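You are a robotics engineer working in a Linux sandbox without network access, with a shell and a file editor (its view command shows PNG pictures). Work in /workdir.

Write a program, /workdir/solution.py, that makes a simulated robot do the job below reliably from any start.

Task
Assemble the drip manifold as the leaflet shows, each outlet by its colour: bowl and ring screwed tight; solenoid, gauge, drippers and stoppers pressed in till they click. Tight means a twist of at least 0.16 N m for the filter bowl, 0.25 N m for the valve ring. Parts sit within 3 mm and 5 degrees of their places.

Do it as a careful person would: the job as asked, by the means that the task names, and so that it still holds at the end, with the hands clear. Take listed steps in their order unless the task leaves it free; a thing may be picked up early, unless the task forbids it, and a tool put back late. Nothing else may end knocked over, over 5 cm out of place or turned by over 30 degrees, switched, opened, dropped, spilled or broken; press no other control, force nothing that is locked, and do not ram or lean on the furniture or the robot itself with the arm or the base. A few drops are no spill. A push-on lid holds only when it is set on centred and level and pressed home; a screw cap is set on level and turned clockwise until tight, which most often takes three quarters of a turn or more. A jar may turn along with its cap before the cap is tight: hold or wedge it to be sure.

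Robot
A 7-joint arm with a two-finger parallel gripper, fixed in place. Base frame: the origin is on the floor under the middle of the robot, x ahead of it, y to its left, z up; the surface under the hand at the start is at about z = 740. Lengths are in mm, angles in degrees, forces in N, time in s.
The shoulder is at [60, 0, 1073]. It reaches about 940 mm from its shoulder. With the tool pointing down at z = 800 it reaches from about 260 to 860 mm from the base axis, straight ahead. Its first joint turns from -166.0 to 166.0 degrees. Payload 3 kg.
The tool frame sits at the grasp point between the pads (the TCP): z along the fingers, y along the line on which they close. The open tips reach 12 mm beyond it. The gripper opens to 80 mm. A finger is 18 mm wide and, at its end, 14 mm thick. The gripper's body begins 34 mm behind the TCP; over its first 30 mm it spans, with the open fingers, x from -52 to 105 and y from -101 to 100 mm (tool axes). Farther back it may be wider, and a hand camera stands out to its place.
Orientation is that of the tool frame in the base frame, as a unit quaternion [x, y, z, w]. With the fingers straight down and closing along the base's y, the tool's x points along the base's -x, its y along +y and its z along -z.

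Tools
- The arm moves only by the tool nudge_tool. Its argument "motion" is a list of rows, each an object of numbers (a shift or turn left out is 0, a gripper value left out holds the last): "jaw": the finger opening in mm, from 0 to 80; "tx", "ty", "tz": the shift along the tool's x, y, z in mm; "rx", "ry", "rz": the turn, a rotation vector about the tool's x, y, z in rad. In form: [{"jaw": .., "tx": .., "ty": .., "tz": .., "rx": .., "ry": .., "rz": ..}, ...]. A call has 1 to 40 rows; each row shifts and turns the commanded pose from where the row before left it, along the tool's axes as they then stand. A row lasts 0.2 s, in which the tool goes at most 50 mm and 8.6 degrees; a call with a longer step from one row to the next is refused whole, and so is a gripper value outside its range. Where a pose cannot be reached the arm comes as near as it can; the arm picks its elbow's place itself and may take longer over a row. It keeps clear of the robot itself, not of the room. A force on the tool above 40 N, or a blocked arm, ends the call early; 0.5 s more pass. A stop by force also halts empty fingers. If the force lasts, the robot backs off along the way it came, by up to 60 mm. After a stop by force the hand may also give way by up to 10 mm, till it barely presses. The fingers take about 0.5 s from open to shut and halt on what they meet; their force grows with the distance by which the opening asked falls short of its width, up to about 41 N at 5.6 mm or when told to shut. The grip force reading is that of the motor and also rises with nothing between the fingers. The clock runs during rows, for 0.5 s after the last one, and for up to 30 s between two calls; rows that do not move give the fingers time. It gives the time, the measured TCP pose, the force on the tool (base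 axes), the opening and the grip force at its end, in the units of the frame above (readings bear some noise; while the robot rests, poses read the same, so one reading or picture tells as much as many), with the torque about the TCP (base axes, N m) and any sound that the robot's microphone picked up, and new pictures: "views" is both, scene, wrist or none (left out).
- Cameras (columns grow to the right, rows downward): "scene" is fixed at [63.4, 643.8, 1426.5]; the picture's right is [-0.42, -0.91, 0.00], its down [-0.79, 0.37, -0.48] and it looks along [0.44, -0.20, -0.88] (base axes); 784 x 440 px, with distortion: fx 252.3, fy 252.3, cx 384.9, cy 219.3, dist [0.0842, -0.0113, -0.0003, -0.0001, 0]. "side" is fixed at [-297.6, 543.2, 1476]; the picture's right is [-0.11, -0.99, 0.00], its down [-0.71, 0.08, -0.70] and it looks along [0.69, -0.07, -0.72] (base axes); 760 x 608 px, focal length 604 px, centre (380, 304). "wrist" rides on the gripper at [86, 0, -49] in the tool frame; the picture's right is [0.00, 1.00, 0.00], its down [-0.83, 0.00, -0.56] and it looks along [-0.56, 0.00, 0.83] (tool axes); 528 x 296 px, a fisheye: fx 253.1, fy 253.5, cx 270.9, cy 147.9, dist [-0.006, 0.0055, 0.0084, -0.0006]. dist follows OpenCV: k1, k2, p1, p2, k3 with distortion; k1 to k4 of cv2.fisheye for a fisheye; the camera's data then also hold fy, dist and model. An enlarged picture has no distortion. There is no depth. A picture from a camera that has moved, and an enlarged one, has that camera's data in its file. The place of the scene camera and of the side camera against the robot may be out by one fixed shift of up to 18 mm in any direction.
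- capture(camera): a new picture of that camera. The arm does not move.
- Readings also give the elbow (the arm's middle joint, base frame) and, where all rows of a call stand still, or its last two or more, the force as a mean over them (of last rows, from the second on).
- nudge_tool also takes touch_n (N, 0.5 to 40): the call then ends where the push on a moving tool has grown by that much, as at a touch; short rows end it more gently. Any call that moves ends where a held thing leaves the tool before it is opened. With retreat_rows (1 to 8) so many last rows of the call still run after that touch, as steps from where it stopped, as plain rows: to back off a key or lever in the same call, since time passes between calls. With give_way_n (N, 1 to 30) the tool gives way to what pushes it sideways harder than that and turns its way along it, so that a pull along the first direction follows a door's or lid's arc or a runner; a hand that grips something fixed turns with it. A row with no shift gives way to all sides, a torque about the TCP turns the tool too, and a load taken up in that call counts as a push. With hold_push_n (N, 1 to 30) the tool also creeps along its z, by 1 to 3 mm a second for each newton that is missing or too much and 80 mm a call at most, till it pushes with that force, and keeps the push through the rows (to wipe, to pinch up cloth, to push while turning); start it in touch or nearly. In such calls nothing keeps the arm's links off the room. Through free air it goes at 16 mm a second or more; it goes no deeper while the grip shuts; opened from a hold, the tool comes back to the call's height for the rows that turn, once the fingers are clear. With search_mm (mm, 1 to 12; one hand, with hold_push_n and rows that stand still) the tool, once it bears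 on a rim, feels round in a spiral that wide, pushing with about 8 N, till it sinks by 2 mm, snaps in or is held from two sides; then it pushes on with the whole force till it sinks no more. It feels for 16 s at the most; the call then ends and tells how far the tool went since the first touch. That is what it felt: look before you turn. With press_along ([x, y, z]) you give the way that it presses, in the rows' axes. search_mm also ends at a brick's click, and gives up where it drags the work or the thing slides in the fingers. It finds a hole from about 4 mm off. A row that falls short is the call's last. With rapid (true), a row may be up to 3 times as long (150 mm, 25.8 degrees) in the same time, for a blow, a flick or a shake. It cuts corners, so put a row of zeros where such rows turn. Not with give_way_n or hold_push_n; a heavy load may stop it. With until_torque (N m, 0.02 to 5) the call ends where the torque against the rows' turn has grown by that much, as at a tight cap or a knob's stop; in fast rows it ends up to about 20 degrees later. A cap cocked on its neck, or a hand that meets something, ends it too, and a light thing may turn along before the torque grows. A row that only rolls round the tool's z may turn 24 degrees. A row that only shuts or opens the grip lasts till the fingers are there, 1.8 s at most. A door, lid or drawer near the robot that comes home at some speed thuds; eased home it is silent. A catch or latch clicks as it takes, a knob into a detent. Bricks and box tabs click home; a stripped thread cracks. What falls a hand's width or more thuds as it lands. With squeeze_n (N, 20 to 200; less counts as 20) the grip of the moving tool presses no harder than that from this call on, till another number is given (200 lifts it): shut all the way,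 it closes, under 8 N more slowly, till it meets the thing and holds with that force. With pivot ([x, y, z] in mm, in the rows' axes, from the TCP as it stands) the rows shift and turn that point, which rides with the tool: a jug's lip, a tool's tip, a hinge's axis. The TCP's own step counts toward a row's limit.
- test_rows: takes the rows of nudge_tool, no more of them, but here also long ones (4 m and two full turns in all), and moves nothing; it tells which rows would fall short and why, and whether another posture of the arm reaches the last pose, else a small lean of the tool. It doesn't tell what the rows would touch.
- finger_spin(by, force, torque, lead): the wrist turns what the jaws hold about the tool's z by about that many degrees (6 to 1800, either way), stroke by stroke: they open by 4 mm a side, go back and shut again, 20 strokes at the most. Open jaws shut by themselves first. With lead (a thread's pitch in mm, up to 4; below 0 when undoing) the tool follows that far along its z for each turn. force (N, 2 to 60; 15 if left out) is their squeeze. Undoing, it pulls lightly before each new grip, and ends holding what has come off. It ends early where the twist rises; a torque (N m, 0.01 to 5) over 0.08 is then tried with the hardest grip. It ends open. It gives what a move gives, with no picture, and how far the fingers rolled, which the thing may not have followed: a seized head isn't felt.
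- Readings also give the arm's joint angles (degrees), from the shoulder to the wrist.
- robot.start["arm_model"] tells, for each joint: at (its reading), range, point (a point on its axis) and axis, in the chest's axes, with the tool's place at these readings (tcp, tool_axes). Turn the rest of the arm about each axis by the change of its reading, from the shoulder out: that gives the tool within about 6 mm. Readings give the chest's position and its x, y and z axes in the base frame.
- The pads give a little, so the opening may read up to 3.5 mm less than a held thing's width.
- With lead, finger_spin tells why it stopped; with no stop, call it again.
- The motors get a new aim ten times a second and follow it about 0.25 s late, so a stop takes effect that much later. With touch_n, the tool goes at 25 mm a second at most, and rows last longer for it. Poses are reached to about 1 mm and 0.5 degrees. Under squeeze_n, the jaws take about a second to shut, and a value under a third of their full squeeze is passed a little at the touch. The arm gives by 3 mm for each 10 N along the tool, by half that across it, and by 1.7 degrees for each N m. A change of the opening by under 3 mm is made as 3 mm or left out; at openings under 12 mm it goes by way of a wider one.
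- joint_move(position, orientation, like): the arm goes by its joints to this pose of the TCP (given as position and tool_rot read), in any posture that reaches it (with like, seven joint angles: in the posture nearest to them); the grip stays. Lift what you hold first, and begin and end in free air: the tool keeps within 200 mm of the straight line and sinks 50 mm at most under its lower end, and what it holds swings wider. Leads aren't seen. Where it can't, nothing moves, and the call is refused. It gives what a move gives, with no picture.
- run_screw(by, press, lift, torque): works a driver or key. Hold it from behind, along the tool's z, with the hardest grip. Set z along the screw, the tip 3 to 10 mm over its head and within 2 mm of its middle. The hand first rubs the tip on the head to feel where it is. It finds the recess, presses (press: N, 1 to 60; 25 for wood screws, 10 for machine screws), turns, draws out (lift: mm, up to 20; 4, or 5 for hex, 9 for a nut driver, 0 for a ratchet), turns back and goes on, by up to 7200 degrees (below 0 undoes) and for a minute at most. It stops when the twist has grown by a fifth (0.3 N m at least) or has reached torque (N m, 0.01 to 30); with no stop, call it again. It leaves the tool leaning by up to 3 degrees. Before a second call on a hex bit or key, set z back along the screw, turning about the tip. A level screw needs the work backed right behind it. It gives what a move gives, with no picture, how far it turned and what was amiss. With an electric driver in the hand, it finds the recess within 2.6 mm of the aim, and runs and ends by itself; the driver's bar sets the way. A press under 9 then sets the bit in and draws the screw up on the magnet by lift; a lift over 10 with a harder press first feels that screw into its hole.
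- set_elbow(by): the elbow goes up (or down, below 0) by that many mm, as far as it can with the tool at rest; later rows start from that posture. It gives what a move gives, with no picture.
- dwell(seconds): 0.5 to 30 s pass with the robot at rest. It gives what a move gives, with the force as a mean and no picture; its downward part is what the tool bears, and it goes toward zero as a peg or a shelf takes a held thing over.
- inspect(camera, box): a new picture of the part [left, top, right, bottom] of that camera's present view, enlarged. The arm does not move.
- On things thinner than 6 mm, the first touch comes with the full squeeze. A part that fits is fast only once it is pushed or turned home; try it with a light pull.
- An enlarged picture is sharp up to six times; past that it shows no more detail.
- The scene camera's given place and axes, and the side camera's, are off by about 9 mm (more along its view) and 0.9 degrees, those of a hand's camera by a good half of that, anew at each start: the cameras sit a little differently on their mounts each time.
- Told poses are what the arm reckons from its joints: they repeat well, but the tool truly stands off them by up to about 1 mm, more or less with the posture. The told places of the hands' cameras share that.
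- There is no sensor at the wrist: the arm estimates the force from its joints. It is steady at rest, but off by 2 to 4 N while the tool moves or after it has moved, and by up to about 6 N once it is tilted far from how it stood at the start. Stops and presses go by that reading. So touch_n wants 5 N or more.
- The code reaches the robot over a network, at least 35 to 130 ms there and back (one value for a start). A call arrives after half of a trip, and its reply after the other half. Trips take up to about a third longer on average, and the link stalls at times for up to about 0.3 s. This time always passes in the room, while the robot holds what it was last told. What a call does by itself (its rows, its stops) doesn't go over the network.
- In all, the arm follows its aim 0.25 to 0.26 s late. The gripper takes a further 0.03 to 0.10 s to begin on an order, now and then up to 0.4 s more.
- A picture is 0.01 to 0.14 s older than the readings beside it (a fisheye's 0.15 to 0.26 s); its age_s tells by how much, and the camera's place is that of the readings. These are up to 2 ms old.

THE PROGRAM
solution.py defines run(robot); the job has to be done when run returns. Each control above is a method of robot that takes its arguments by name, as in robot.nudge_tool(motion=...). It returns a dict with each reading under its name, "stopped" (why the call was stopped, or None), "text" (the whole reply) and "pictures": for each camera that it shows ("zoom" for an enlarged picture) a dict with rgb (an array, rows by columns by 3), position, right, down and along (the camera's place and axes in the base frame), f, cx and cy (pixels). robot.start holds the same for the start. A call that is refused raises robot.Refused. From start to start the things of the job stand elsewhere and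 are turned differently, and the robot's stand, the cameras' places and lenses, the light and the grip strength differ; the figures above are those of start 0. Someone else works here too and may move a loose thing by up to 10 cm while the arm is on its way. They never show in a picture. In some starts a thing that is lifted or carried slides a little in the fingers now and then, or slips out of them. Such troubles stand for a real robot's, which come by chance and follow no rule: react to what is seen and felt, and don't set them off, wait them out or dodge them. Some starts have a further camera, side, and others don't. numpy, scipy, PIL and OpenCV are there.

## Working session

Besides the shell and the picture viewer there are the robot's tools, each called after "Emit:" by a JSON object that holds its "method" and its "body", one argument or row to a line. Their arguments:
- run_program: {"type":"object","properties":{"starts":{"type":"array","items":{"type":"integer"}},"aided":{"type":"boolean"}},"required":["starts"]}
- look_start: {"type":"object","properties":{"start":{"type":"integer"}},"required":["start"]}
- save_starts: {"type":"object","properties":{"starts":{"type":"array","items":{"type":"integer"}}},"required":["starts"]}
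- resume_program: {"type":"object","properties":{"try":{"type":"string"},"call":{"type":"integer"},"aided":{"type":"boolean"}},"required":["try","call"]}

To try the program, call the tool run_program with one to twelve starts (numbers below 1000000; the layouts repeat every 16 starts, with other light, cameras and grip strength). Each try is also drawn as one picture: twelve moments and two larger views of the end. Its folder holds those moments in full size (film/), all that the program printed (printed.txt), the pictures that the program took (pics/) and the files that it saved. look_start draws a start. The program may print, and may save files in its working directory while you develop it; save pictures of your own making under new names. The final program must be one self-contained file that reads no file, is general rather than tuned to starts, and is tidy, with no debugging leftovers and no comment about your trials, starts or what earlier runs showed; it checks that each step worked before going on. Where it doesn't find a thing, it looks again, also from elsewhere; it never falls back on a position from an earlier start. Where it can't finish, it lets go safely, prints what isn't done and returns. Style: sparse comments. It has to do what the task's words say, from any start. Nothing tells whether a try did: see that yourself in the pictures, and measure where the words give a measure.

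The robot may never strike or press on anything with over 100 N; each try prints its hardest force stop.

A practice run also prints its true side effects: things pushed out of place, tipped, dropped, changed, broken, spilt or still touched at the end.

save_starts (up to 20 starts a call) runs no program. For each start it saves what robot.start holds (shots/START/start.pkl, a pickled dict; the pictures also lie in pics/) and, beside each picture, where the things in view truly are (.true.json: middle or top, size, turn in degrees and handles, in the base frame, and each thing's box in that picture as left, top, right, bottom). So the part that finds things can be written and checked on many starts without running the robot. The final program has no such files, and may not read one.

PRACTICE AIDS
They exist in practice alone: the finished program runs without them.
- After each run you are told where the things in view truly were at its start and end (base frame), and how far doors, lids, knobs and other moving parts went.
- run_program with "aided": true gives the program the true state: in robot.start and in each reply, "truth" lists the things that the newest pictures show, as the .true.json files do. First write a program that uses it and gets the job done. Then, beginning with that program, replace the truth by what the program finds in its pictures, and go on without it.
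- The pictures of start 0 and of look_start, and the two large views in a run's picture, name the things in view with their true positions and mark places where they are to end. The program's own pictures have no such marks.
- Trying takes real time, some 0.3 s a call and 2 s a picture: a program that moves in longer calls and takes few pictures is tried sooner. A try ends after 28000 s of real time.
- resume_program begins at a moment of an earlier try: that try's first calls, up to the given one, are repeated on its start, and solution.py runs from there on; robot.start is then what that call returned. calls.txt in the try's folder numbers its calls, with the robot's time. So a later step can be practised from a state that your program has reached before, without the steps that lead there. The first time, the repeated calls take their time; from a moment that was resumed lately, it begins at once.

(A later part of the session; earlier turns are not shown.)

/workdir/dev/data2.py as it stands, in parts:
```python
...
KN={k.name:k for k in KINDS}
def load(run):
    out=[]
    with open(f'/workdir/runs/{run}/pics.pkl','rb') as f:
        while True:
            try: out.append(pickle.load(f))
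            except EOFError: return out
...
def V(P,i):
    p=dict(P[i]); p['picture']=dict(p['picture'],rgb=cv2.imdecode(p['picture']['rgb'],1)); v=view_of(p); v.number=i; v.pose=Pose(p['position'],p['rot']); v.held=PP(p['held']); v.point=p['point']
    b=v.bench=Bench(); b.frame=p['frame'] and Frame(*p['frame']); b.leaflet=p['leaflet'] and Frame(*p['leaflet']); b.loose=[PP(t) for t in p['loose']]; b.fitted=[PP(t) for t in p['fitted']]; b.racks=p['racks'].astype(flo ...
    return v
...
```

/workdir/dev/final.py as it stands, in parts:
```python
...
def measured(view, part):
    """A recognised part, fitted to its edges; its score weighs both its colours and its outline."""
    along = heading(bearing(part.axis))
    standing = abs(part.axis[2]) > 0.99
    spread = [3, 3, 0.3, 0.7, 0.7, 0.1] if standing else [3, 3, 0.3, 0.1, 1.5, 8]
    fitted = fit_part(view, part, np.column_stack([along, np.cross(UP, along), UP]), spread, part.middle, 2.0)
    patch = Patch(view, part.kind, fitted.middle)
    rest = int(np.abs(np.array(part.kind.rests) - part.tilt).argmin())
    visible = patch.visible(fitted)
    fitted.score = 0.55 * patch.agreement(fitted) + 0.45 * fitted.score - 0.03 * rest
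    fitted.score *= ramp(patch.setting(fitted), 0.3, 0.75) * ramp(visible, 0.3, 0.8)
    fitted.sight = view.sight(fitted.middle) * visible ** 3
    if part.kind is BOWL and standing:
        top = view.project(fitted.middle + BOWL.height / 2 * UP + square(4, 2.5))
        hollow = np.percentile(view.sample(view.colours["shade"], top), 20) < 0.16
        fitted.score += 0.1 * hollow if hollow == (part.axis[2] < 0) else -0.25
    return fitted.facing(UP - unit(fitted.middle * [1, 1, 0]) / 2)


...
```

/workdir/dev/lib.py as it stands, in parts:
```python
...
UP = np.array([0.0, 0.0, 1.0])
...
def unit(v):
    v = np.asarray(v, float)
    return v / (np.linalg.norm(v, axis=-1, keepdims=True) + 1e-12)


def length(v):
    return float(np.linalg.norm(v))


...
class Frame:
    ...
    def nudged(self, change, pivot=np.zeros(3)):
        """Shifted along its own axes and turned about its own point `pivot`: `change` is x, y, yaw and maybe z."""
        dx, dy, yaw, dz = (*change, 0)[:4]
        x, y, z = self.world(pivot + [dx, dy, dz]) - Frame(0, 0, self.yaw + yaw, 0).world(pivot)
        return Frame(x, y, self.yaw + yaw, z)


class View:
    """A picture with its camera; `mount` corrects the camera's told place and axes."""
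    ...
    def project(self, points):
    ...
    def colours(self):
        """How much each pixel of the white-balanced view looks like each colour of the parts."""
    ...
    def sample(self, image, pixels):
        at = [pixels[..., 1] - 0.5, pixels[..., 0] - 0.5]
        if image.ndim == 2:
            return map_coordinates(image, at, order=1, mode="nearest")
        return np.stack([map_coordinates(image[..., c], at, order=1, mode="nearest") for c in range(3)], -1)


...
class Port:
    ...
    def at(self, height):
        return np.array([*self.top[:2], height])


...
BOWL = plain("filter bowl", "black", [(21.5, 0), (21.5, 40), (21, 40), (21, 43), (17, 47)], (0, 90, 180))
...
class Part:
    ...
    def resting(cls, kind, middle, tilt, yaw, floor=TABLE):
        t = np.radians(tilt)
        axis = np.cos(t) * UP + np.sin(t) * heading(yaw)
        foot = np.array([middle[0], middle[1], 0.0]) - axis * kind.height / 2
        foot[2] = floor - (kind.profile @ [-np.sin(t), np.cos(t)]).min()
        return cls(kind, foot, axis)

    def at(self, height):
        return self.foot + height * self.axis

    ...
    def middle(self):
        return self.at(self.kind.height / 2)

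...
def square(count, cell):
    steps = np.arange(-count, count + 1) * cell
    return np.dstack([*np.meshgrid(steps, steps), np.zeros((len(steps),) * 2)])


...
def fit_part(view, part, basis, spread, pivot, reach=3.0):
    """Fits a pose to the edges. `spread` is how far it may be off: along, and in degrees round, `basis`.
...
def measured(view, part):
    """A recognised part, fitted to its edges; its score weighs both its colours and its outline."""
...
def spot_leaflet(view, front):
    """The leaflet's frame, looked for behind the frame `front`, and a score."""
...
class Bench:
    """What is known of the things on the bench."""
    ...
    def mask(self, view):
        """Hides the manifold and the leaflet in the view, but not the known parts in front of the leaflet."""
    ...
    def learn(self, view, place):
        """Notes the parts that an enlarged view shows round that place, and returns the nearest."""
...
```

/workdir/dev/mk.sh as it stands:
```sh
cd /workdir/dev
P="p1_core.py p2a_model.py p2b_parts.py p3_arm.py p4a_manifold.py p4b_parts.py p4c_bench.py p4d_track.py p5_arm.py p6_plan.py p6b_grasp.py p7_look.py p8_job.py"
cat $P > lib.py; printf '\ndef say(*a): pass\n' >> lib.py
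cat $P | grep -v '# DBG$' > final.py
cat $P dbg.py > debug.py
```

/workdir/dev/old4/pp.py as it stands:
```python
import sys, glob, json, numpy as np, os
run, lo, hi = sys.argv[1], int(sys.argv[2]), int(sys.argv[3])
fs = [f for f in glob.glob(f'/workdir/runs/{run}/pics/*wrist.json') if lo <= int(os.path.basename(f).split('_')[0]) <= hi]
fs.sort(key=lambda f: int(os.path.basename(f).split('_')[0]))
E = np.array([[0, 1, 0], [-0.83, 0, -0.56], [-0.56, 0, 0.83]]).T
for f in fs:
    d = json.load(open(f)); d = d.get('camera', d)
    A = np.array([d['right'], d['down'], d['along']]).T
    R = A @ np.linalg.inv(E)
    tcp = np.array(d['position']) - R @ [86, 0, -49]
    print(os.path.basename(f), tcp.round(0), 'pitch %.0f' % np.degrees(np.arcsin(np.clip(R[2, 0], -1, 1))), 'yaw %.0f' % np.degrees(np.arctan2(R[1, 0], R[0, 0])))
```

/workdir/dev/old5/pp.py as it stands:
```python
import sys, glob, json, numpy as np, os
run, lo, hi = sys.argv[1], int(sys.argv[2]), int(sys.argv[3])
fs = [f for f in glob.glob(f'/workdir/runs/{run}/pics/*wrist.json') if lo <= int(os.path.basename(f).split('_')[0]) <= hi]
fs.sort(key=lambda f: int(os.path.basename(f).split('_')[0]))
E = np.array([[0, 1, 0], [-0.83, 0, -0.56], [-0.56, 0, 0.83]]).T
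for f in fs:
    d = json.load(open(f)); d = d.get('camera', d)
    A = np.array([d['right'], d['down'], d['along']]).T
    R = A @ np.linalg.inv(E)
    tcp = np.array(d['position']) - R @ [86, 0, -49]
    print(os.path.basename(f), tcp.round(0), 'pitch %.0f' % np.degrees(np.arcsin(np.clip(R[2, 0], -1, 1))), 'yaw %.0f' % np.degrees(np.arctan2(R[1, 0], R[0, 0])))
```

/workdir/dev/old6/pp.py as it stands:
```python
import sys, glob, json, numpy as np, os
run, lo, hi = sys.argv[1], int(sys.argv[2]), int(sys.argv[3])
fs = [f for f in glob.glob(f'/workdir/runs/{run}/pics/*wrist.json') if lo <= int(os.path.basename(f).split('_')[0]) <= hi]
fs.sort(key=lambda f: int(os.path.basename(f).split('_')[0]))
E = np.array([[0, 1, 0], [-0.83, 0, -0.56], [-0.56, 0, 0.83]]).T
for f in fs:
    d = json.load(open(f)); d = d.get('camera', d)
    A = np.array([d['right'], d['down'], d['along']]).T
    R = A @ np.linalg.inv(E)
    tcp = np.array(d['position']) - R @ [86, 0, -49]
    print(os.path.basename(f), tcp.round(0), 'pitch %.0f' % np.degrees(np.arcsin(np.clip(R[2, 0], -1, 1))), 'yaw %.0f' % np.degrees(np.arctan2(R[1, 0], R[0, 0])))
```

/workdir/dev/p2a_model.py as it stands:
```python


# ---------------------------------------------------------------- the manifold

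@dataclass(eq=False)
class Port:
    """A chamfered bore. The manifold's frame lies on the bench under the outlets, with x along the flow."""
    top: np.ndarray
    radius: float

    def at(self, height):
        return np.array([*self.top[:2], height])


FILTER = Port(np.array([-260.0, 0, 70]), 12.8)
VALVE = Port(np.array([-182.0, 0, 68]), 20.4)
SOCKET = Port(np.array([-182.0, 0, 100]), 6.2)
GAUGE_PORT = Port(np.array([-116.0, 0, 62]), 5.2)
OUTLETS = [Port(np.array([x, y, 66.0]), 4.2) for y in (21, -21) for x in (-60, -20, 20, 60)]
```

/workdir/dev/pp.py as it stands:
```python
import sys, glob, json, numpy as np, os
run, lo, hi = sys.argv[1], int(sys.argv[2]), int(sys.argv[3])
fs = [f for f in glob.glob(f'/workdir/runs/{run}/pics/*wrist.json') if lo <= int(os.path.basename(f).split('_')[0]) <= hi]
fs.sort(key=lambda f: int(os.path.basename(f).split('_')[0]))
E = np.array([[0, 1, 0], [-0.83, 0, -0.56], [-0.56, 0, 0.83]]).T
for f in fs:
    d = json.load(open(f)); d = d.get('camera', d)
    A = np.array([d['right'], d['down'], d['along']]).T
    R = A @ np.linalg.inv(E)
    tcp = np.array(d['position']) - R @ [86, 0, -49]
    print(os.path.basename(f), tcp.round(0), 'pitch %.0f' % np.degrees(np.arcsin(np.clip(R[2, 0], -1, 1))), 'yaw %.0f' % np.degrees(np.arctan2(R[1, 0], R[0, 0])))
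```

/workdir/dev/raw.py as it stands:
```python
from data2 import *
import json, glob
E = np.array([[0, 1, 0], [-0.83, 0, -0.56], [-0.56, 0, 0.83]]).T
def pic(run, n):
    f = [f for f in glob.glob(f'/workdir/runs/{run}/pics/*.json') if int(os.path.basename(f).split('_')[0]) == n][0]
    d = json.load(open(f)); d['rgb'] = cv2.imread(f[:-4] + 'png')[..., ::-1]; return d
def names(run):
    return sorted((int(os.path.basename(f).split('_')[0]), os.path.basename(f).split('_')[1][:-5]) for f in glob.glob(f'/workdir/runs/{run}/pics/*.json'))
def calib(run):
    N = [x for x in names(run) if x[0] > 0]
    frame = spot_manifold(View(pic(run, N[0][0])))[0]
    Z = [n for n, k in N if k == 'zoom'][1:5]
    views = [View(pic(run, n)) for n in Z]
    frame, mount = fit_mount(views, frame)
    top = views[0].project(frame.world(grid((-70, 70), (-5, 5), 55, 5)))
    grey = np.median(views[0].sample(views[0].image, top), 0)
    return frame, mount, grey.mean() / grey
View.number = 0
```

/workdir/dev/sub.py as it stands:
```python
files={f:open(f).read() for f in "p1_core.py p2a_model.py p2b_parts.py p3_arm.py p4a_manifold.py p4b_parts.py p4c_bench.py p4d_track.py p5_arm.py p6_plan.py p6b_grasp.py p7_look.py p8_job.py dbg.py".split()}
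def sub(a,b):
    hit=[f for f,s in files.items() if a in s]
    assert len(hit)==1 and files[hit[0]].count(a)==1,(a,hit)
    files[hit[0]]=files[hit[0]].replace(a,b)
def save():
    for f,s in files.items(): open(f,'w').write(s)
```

View /workdir/m0.png

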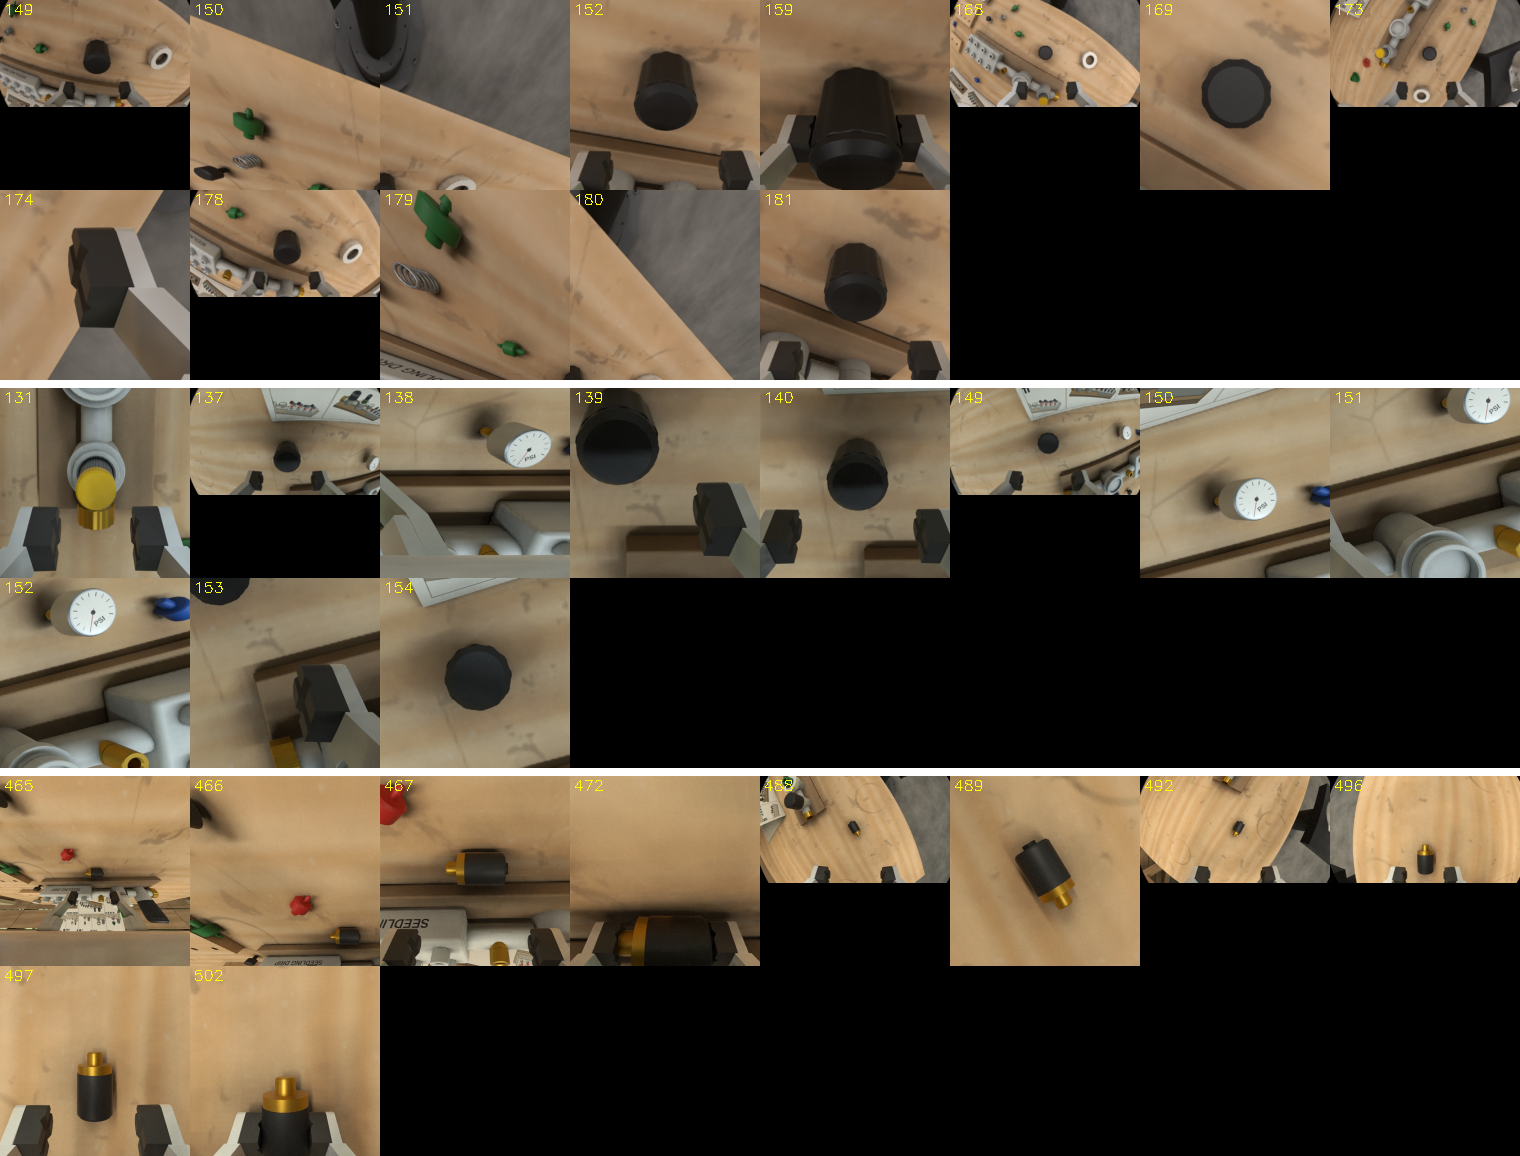

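```bash
cd /workdir/dev; export OMP_NUM_THREADS=1 OPENBLAS_NUM_THREADS=1; sed -n 130,185p ../runs/035_start264/calls.txt | tr '\n' ';'; python3 pp.py 035_start264 100 260; cat > s264.py <<'EOF'
from raw import *
from mock import Mock
run='035_start264'
frame,mount,gain=calib(run)
b=Bench(); b.frame=frame
N=[n for n,k in names(run) if n>0 and k=='wrist']
b.leaflet,sc=spot_leaflet(View(pic(run,N[1]),mount),frame.nudged([-130,210,0]))
for n in (139,140,154):
    b.loose=[]
    p=b.learn(b.mask(View(pic(run,n),mount,gain)),np.array([452,742,763.]))
    print(n,p and (p.kind.name,p.middle.round(1),round(p.tilt),round(p.score,2)))
EOF
python3 s264.py
```

```text
130 124.0 s inspect;131 124.2 s inspect;132 124.3 s inspect;133 124.7 s inspect;134 124.9 s inspect;135 126.4 s nudge_tool;136 127.2 s nudge_tool;137 128.7 s nudge_tool;138 131.7 s nudge_tool;139 136.0 s joint_move;140 136.8 s nudge_tool;141 136.8 s capture;142 136.9 s inspect;143 137.2 s inspect;144 139.8 s nudge_tool;145 140.8 s nudge_tool;146 141.7 s nudge_tool;147 143.2 s nudge_tool;148 143.2 s inspect;149 147.1 s nudge_tool;150 148.3 s joint_move;151 149.5 s joint_move;152 150.6 s joint_move;153 151.6 s joint_move;154 152.6 s joint_move;155 153.6 s joint_move;156 154.7 s joint_move;157 155.6 s nudge_tool;158 155.7 s capture;159 155.8 s inspect;160 158.1 s nudge_tool;161 159.1 s nudge_tool;162 159.9 s nudge_tool;163 161.1 s nudge_tool;164 162.2 s nudge_tool;165 163.4 s nudge_tool;166 164.6 s nudge_tool;167 165.5 s nudge_tool;168 167.0 s nudge_tool;169 169.9 s joint_move;170 170.6 s nudge_tool;171 170.7 s inspect;172 172.6 s nudge_tool;173 174.7 s joint_move;174 175.4 s nudge_tool;175 175.5 s capture;176 175.8 s inspect;177 175.9 s inspect;178 176.0 s inspect;179 178.4 s nudge_tool;180 179.5 s nudge_tool;181 180.6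 s nudge_tool;182 181.6 s nudge_tool;183 181.7 s inspect;184 183.5 s nudge_tool;185 184.3 s joint_move;137_wrist.json [450. 740. 833.] pitch 20 yaw 45
149_wrist.json [421. 727. 878.] pitch 30 yaw 30
162_wrist.json [450. 743. 833.] pitch -20 yaw -135
182_wrist.json [281. 519. 834.] pitch -20 yaw -158
201_wrist.json [281. 521. 833.] pitch -0 yaw -150
139 ('filter bowl', array([452.8, 745.2, 763.1]), 180, np.float64(0.62))
140 ('filter bowl', array([454.1, 743.1, 763.1]), 179, np.float64(0.61))
154 ('filter bowl', array([451.5, 742.6, 763.1]), 0, np.float64(0.75))
```

```bash
cd /workdir/dev; export OMP_NUM_THREADS=1 OPENBLAS_NUM_THREADS=1; ls ../runs | cut -c1-3 | sort | uniq -c | tr '\n' ' '; cat > hb.py <<'EOF'
from raw import *
import sys
S=pickle.load(open('scenes.pkl','rb'))
out=[]
for run in sorted(os.listdir('/workdir/runs')):
    if run[:3] not in sys.argv[1:]: continue
    s=int(run.split('start')[1]); f,l,r,parts=S[s%16]
    bowl=[Part(KN[n],ft,ax,0.9) for n,ft,ax in parts if n=='filter bowl'][0]
    try: frame,mount,gain=calib(run)
    except Exception as e: print(run,'no calib'); continue
    line=[]
    for n,k in names(run):
        if k!='zoom' or n>190 or n<25: continue
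        v=View(pic(run,n),mount,gain)
        px=v.project(bowl.middle)
        if length(px-[v.width/2,v.height/2])>0.12*v.width: continue
        p=Part.resting(BOWL,bowl.middle[:2],0,0)
        m=measured(v,p); m2=fit_part(v,p,np.eye(3),[3,3,.3,.7,.7,.1],p.middle,2.)
        if m2.score<0.4: continue
        top=v.project(m.middle+BOWL.height/2*UP+square(4,2.5))
        val=np.percentile(v.sample(v.colours['shade'],top),20)
        slant=np.degrees(np.arccos(unit(v.eye-m.at(BOWL.height))[2]))
        line.append('%d:%.0f°%.2f'%(n,slant,val)); out.append((run,n,slant,val))
    print(run,' '.join(line),flush=True)
pickle.dump(out,open('hb.pkl','wb'))
EOF
timeout 570 python3 hb.py 030 031 033 035
```

```text
      1 002       1 003       1 004       1 005       2 006       1 008       1 009       1 010       1 011       1 012       1 013       1 014      10 015       3 016      12 017       4 018       4 019      12 020       1 021       1 022      12 023       1 025      12 026       1 027       1 028       3 029      12 030      12 031      12 033      12 035       1 036 030_start212 44:24°0.78 152:43°0.43
030_start213 72:15°0.43 146:43°0.28
030_start214 82:11°0.38 150:42°0.32
030_start215 29:42°0.46 37:1°0.51 154:40°0.26
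030_start216 76:38°0.30 77:38°0.31 146:25°0.17
030_start217 27:10°0.46 146:42°0.32
030_start218 28:15°0.39 143:43°0.25
030_start219 31:30°0.36 88:21°0.49 150:42°0.24
030_start220 81:40°0.36 148:42°0.39
030_start221 29:39°0.45 139:42°0.29
030_start222 28:43°0.52 38:13°0.52 151:40°0.36 159:65°0.17
030_start223 29:27°0.37 142:42°0.29
031_start224 31:9°0.49 148:44°0.30
031_start225 32:38°0.30 79:30°0.45 144:43°0.26
031_start226 32:28°0.43 134:42°0.32
031_start227 32:27°0.32 147:43°0.25
031_start228 39:23°0.47 174:42°0.33
031_start229 73:14°0.44 147:43°0.27
031_start230 84:12°0.39 186:41°0.23
031_start231 29:43°0.45 38:1°0.50 152:40°0.25
031_start240 27:9°0.49 145:42°0.31
031_start241 157:45°0.29
031_start242 30:28°0.42 137:41°0.33
031_start243 32:26°0.31 148:42°0.24
033_start224 27:8°0.50 143:44°0.30
033_start226 32:28°0.43 135:42°0.33 143:64°0.27
033_start232 76:39°0.31
033_start233 27:10°0.46 140:44°0.33
033_start234 28:14°0.40 141:40°0.24
033_start235 31:30°0.39 87:22°0.50 156:42°0.24
033_start236 76:41°0.34 150:41°0.36
033_start237 29:40°0.45 140:40°0.28
033_start238 28:43°0.51 38:11°0.52 149:44°0.32
033_start239 29:27°0.37 141:41°0.30
033_start256 27:8°0.49 145:43°0.31
033_start258 36:29°0.74 148:44°0.62
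035_start256 27:8°0.49 144:42°0.31
035_start260 38:24°0.48 151:42°0.35
035_start261 74:13°0.45 150:42°0.27
035_start262 84:12°0.38 155:44°0.23
035_start263 29:42°0.44 38:1°0.50 152:42°0.26
035_start264 73:35°0.32 140:27°0.15 154:6°0.31 164:57°0.28
035_start265 27:11°0.44 152:43°0.30
035_start266 28:15°0.39 146:40°0.24
035_start267 35:33°0.49 149:46°0.42
035_start268 75:42°0.35 145:43°0.36
035_start269 29:39°0.45 138:43°0.26
035_start270 28:42°0.51 37:11°0.51 151:43°0.36
```

```bash
cd /workdir/dev; export OMP_NUM_THREADS=1 OPENBLAS_NUM_THREADS=1; ls ../runs/*/pics.pkl | wc -l; grep -l "hollow\|shade" t*.py v*.py e*.py s*.py; grep -il "bowl.*tilt 1[78][0-9]" ../runs/*/printed.txt; grep -ih "bowl.*\(tilt 1[78][0-9]\| 180 \)" ../runs/*/printed.txt | head
```

```text
67
t13.py
t18.py
ed1.py
```

```bash
cd /workdir/dev; export OMP_NUM_THREADS=1 OPENBLAS_NUM_THREADS=1; cat t13.py; echo ----; cat t18.py; echo ----; grep -n -B3 -A3 "hollow" ed1.py; grep -n "BOWL" p2a_model.py p2b_parts.py; cat > hb2.py <<'EOF'
from data2 import *
for f in sorted(glob.glob('/workdir/runs/*/pics.pkl')):
    run=f.split('/')[3]; P=load(run)
    hit=[i for i,p in enumerate(P) for t in p['loose'] if t[0]=='filter bowl' and t[2][2]<-0.95]
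    if hit: print(run,len(hit),hit[:3],hit[-1],flush=True)
EOF
timeout 500 python3 hb2.py
```

```text
from data2 import *
X={'black':[],'around':[],'spring':[],'mesh':[]}
for run in ('016_start6','016_start32','016_start33'):
    P=load(run); T=truth(int(run.split('start')[1]))
    for i,p in enumerate(P):
        if 'study' not in p['why']: continue
        v=V(P,i); b=v.bench
        if len(b.fitted)>1: break
        b.mask(v); im=blur(v.image,.6)+3; F=np.dstack([np.log(v.colours['shade']),np.log(im[...,0]/im[...,1]),np.log(im[...,2]/im[...,1])])
        for t in T:
            if not v.shows(v.project(t.middle),30) or any(f.kind is t.kind for f in b.fitted): continue
            c,cols=paint(v,t,v.hidden.shape); k=int(2*v.scale(t.middle))*2+1; K=np.ones((k,k),np.uint8); body=(c>0).astype(np.uint8); ok=v.hidden==0
            if t.kind in (BOWL,STOPPER) and t.tilt<5: X['black'].append(F[(cv2.erode(body,K)>0)&ok][::5])
            if t.kind is SPRING: X['spring'].append(F[(cv2.erode(body,K)>0)&ok])
            if t.kind is SCREEN: X['mesh'].append(F[(cv2.erode(np.isin(c,[n for n,x in enumerate(cols) if x=='grey']).astype(np.uint8),K)>0)&ok])
            if t.tilt<5: X['around'].append(F[(cv2.dilate(body,K,iterations=5)>cv2.dilate(body,K))&ok][::3])
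im=np.full((500,1000,3),255,np.uint8)
for n,c in (('around',(0,140,255)),('mesh',(0,200,0)),('spring',(255,0,0)),('black',(0,0,0))):
    x=np.vstack(X[n]); print(n,len(x)); x=x[np.random.permutation(len(x))[:12000 if n in('around','black') else 2500]]
    for o,y in ((0,x[:,1]-x[:,2]),(500,x[:,1]+.15)):
        im[np.clip(450-y*500,0,499).astype(int),o+np.clip(400+x[:,0]*150,0,499).astype(int)]=c
for o in (0,500):
    for s in (.1,.2,.3,.4,.6,1): cv2.putText(im,str(s),(o+int(400+np.log(s)*150)-8,495),0,.4,(0,0,255))
    for y in (0,.2,.4,.6,.8): cv2.putText(im,'%.2f'%(y-(.15 if o else 0)),(o,int(450-y*500)+4),0,.4,(0,0,255))
cv2.imwrite('/workdir/m0.png',im)
----
from data2 import *
import glob
P=load('018_start66'); h,v=handler('018_start66',P,62); print(v.bench.frame, len(v.bench.floor_plan()))
part=PP([t for t in P[62]['loose'] if t[0]=='filter screen'][0]); print(part.lowest, part.tilt, h.arm.position, hand(36).lowest(h.arm.position,h.arm.rot))
# shade on the bowl's upper face
for run in sorted(glob.glob('/workdir/runs/01[78]_*')):
    run=run.split('/')[-1]; P=load(run); out=[]
    for i,p in enumerate(P[:130]):
        if 'study' in p['why']:
            for t in p['truth'] or []:
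                if t['name']=='filter bowl' and length((np.array(t['centre'])-p['point'])[:2])<15 and t['tilt'] in(0,180) and t['centre'][2]<770:
                    v=V(P,i); c=np.array([*t['centre'][:2],787.]); px=[v.project(c+r*circle(16)) for r in (4,10,19.5)]
                    if v.shows(np.vstack(px)).all(): out.append('%d:'%t['tilt']+'/'.join('%.0f'%(100*np.median(v.sample(v.colours['shade'],u))) for u in px))
    print(run,out[:9])
----
p2b_parts.py:34:BOWL = plain("filter bowl", "black", [(21.5, 0), (21.5, 40), (21, 40), (21, 43), (17, 47)], (0, 90, 180))
p2b_parts.py:49:KINDS = [SCREEN, BOWL, DIAPHRAGM, SPRING, BONNET, RING, SOLENOID, GAUGE, *FITTINGS.values()]
p2b_parts.py:132:FIRST_STEPS = [Step(SCREEN, FILTER, 30, "drop"), Step(BOWL, FILTER, 62, "screw", 0.16),
p2b_parts.py:137:HOLDS = {SCREEN: (59, 24, 30), BOWL: (30, 43, 200), DIAPHRAGM: (20, 12, 30), SPRING: (17.5, 17.4, 20),Traceback (most recent call last):
  File "/workdir/dev/hb2.py", line 4, in <module>
    hit=[i for i,p in enumerate(P) for t in p['loose'] if t[0]=='filter bowl' and t[2][2]<-0.95]
                                            ~^^^^^^^^^
KeyError: 'loose'
```

```bash
cd /workdir/dev; export OMP_NUM_THREADS=1 OPENBLAS_NUM_THREADS=1; cat > hb2.py <<'EOF'
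from data2 import *
for f in sorted(glob.glob('/workdir/runs/*/pics.pkl')):
    run=f.split('/')[3]
    if run<'017': continue
    P=load(run); out=[]
    for i,p in enumerate(P):
        for t in p.get('truth') or []:
            if t['name']=='filter bowl' and t.get('tilt',0)>170 and p.get('point') is not None and length((np.array(t['centre'])-p['point'])[:2])<15:
                v=V(P,i); c=np.array([*t['centre'][:2],787.]); top=v.project(c+square(4,2.5))
                s=v.sample(v.colours['shade'],top)
                out.append('%d:%.0f° p20 %.2f p50 %.2f p80 %.2f'%(i,np.degrees(np.arccos(unit(v.eye-c)[2])),*np.percentile(s,[20,50,80])))
    if out: print(run,out,flush=True)
EOF
timeout 550 python3 hb2.py
```

```text
018_start70 ['73:14° p20 0.03 p50 0.05 p80 0.24', '81:5° p20 0.04 p50 0.08 p80 0.28', '82:10° p20 0.03 p50 0.06 p80 0.28']
018_start74 ['114:22° p20 0.07 p50 0.11 p80 0.27', '118:42° p20 0.04 p50 0.06 p80 0.07', '122:4° p20 0.04 p50 0.05 p80 0.06', '124:42° p20 0.04 p50 0.05 p80 0.06', '129:5° p20 0.12 p50 0.25 p80 0.36', '130:9° p20 0.07 p50 0.15 p80 0.29']
019_start66 ['71:22° p20 0.05 p50 0.07 p80 0.17', '77:5° p20 0.04 p50 0.09 p80 0.33', '78:9° p20 0.04 p50 0.08 p80 0.30', '83:4° p20 0.04 p50 0.09 p80 0.34', '88:5° p20 0.04 p50 0.09 p80 0.34', '89:9° p20 0.04 p50 0.08 p80 0.30', '94:5° p20 0.04 p50 0.07 p80 0.34', '99:5° p20 0.04 p50 0.08 p80 0.34', '100:9° p20 0.04 p50 0.08 p80 0.31', '105:5° p20 0.04 p50 0.09 p80 0.32', '110:5° p20 0.04 p50 0.09 p80 0.33', '111:9° p20 0.04 p50 0.08 p80 0.30', '116:5° p20 0.04 p50 0.09 p80 0.33', '121:5° p20 0.04 p50 0.08 p80 0.34', '122:8° p20 0.04 p50 0.08 p80 0.30', '127:4° p20 0.04 p50 0.11 p80 0.34', '132:5° p20 0.04 p50 0.09 p80 0.33', '133:9° p20 0.04 p50 0.08 p80 0.31', '138:5° p20 0.04 p50 0.08 p80 0.33',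 '143:5° p20 0.04 p50 0.09 p80 0.34', '144:9° p20 0.04 p50 0.08 p80 0.30', '149:4° p20 0.04 p50 0.11 p80 0.35', '154:5° p20 0.04 p50 0.09 p80 0.34', '155:9° p20 0.04 p50 0.07 p80 0.30', '160:5° p20 0.04 p50 0.09 p80 0.33', '165:5° p20 0.04 p50 0.07 p80 0.33', '166:9° p20 0.04 p50 0.08 p80 0.31', '171:4° p20 0.04 p50 0.09 p80 0.33', '176:5° p20 0.04 p50 0.08 p80 0.33', '177:9° p20 0.04 p50 0.08 p80 0.30', '182:5° p20 0.04 p50 0.08 p80 0.32', '187:5° p20 0.04 p50 0.08 p80 0.32', '188:9° p20 0.04 p50 0.08 p80 0.31', '193:4° p20 0.04 p50 0.09 p80 0.34', '198:4° p20 0.04 p50 0.09 p80 0.33', '199:9° p20 0.04 p50 0.07 p80 0.30', '204:5° p20 0.04 p50 0.10 p80 0.34', '209:4° p20 0.04 p50 0.10 p80 0.33', '210:8° p20 0.04 p50 0.08 p80 0.31', '215:5° p20 0.04 p50 0.09 p80 0.34', '220:5° p20 0.04 p50 0.08 p80 0.33', '221:10° p20 0.04 p50 0.08 p80 0.30', '226:5° p20 0.04 p50 0.08 p80 0.34', '231:5° p20 0.04 p50 0.09 p80 0.34', '232:9° p20 0.04 p50 0.08 p80 0.30', '237:5° p20 0.04 p50 0.08 p80 0.32', '242:5° p20 0.04 p50 0.09 p80 0.33', '243:8° p20 0.04 p50 0.08 p80 0.30', '248:4° p20 0.04 p50 0.09 p80 0.34', '253:5° p20 0.04 p50 0.09 p80 0.34', '254:8° p20 0.04 p50 0.09 p80 0.31', '259:5° p20 0.04 p50 0.09 p80 0.33', '264:5° p20 0.04 p50 0.08 p80 0.33', '265:9° p20 0.04 p50 0.07 p80 0.31', '270:5° p20 0.04 p50 0.09 p80 0.32', '275:5° p20 0.04 p50 0.08 p80 0.33', '276:8° p20 0.04 p50 0.08 p80 0.31', '281:5° p20 0.04 p50 0.09 p80 0.33', '286:5° p20 0.04 p50 0.08 p80 0.33', '287:8° p20 0.04 p50 0.07 p80 0.30', '292:5° p20 0.04 p50 0.10 p80 0.34', '297:4° p20 0.04 p50 0.10 p80 0.34', '298:9° p20 0.04 p50 0.08 p80 0.30', '303:5° p20 0.04 p50 0.08 p80 0.33', '308:5° p20 0.04 p50 0.10 p80 0.34', '309:9° p20 0.04 p50 0.08 p80 0.30', '314:5° p20 0.04 p50 0.07 p80 0.34', '319:5° p20 0.04 p50 0.08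 p80 0.33', '320:8° p20 0.04 p50 0.09 p80 0.31', '325:4° p20 0.04 p50 0.09 p80 0.34']
019_start70 ['76:29° p20 0.09 p50 0.11 p80 0.62', '80:21° p20 0.08 p50 0.11 p80 0.18', '85:5° p20 0.05 p50 0.06 p80 0.06', '86:10° p20 0.04 p50 0.05 p80 0.25']
```

```bash
cd /workdir/dev; python3 - <<'EOF'
from sub import *
sub('top), 20) < 0.16','top), 20) < 0.11'); save()
EOF
sh mk.sh; awk 'length>120' final.py; diff final.py ../solution.py; cp final.py ../solution.py
```

```text
899c899
<         hollow = np.percentile(view.sample(view.colours["shade"], top), 20) < 0.11
---
>         hollow = np.percentile(view.sample(view.colours["shade"], top), 20) < 0.16
```

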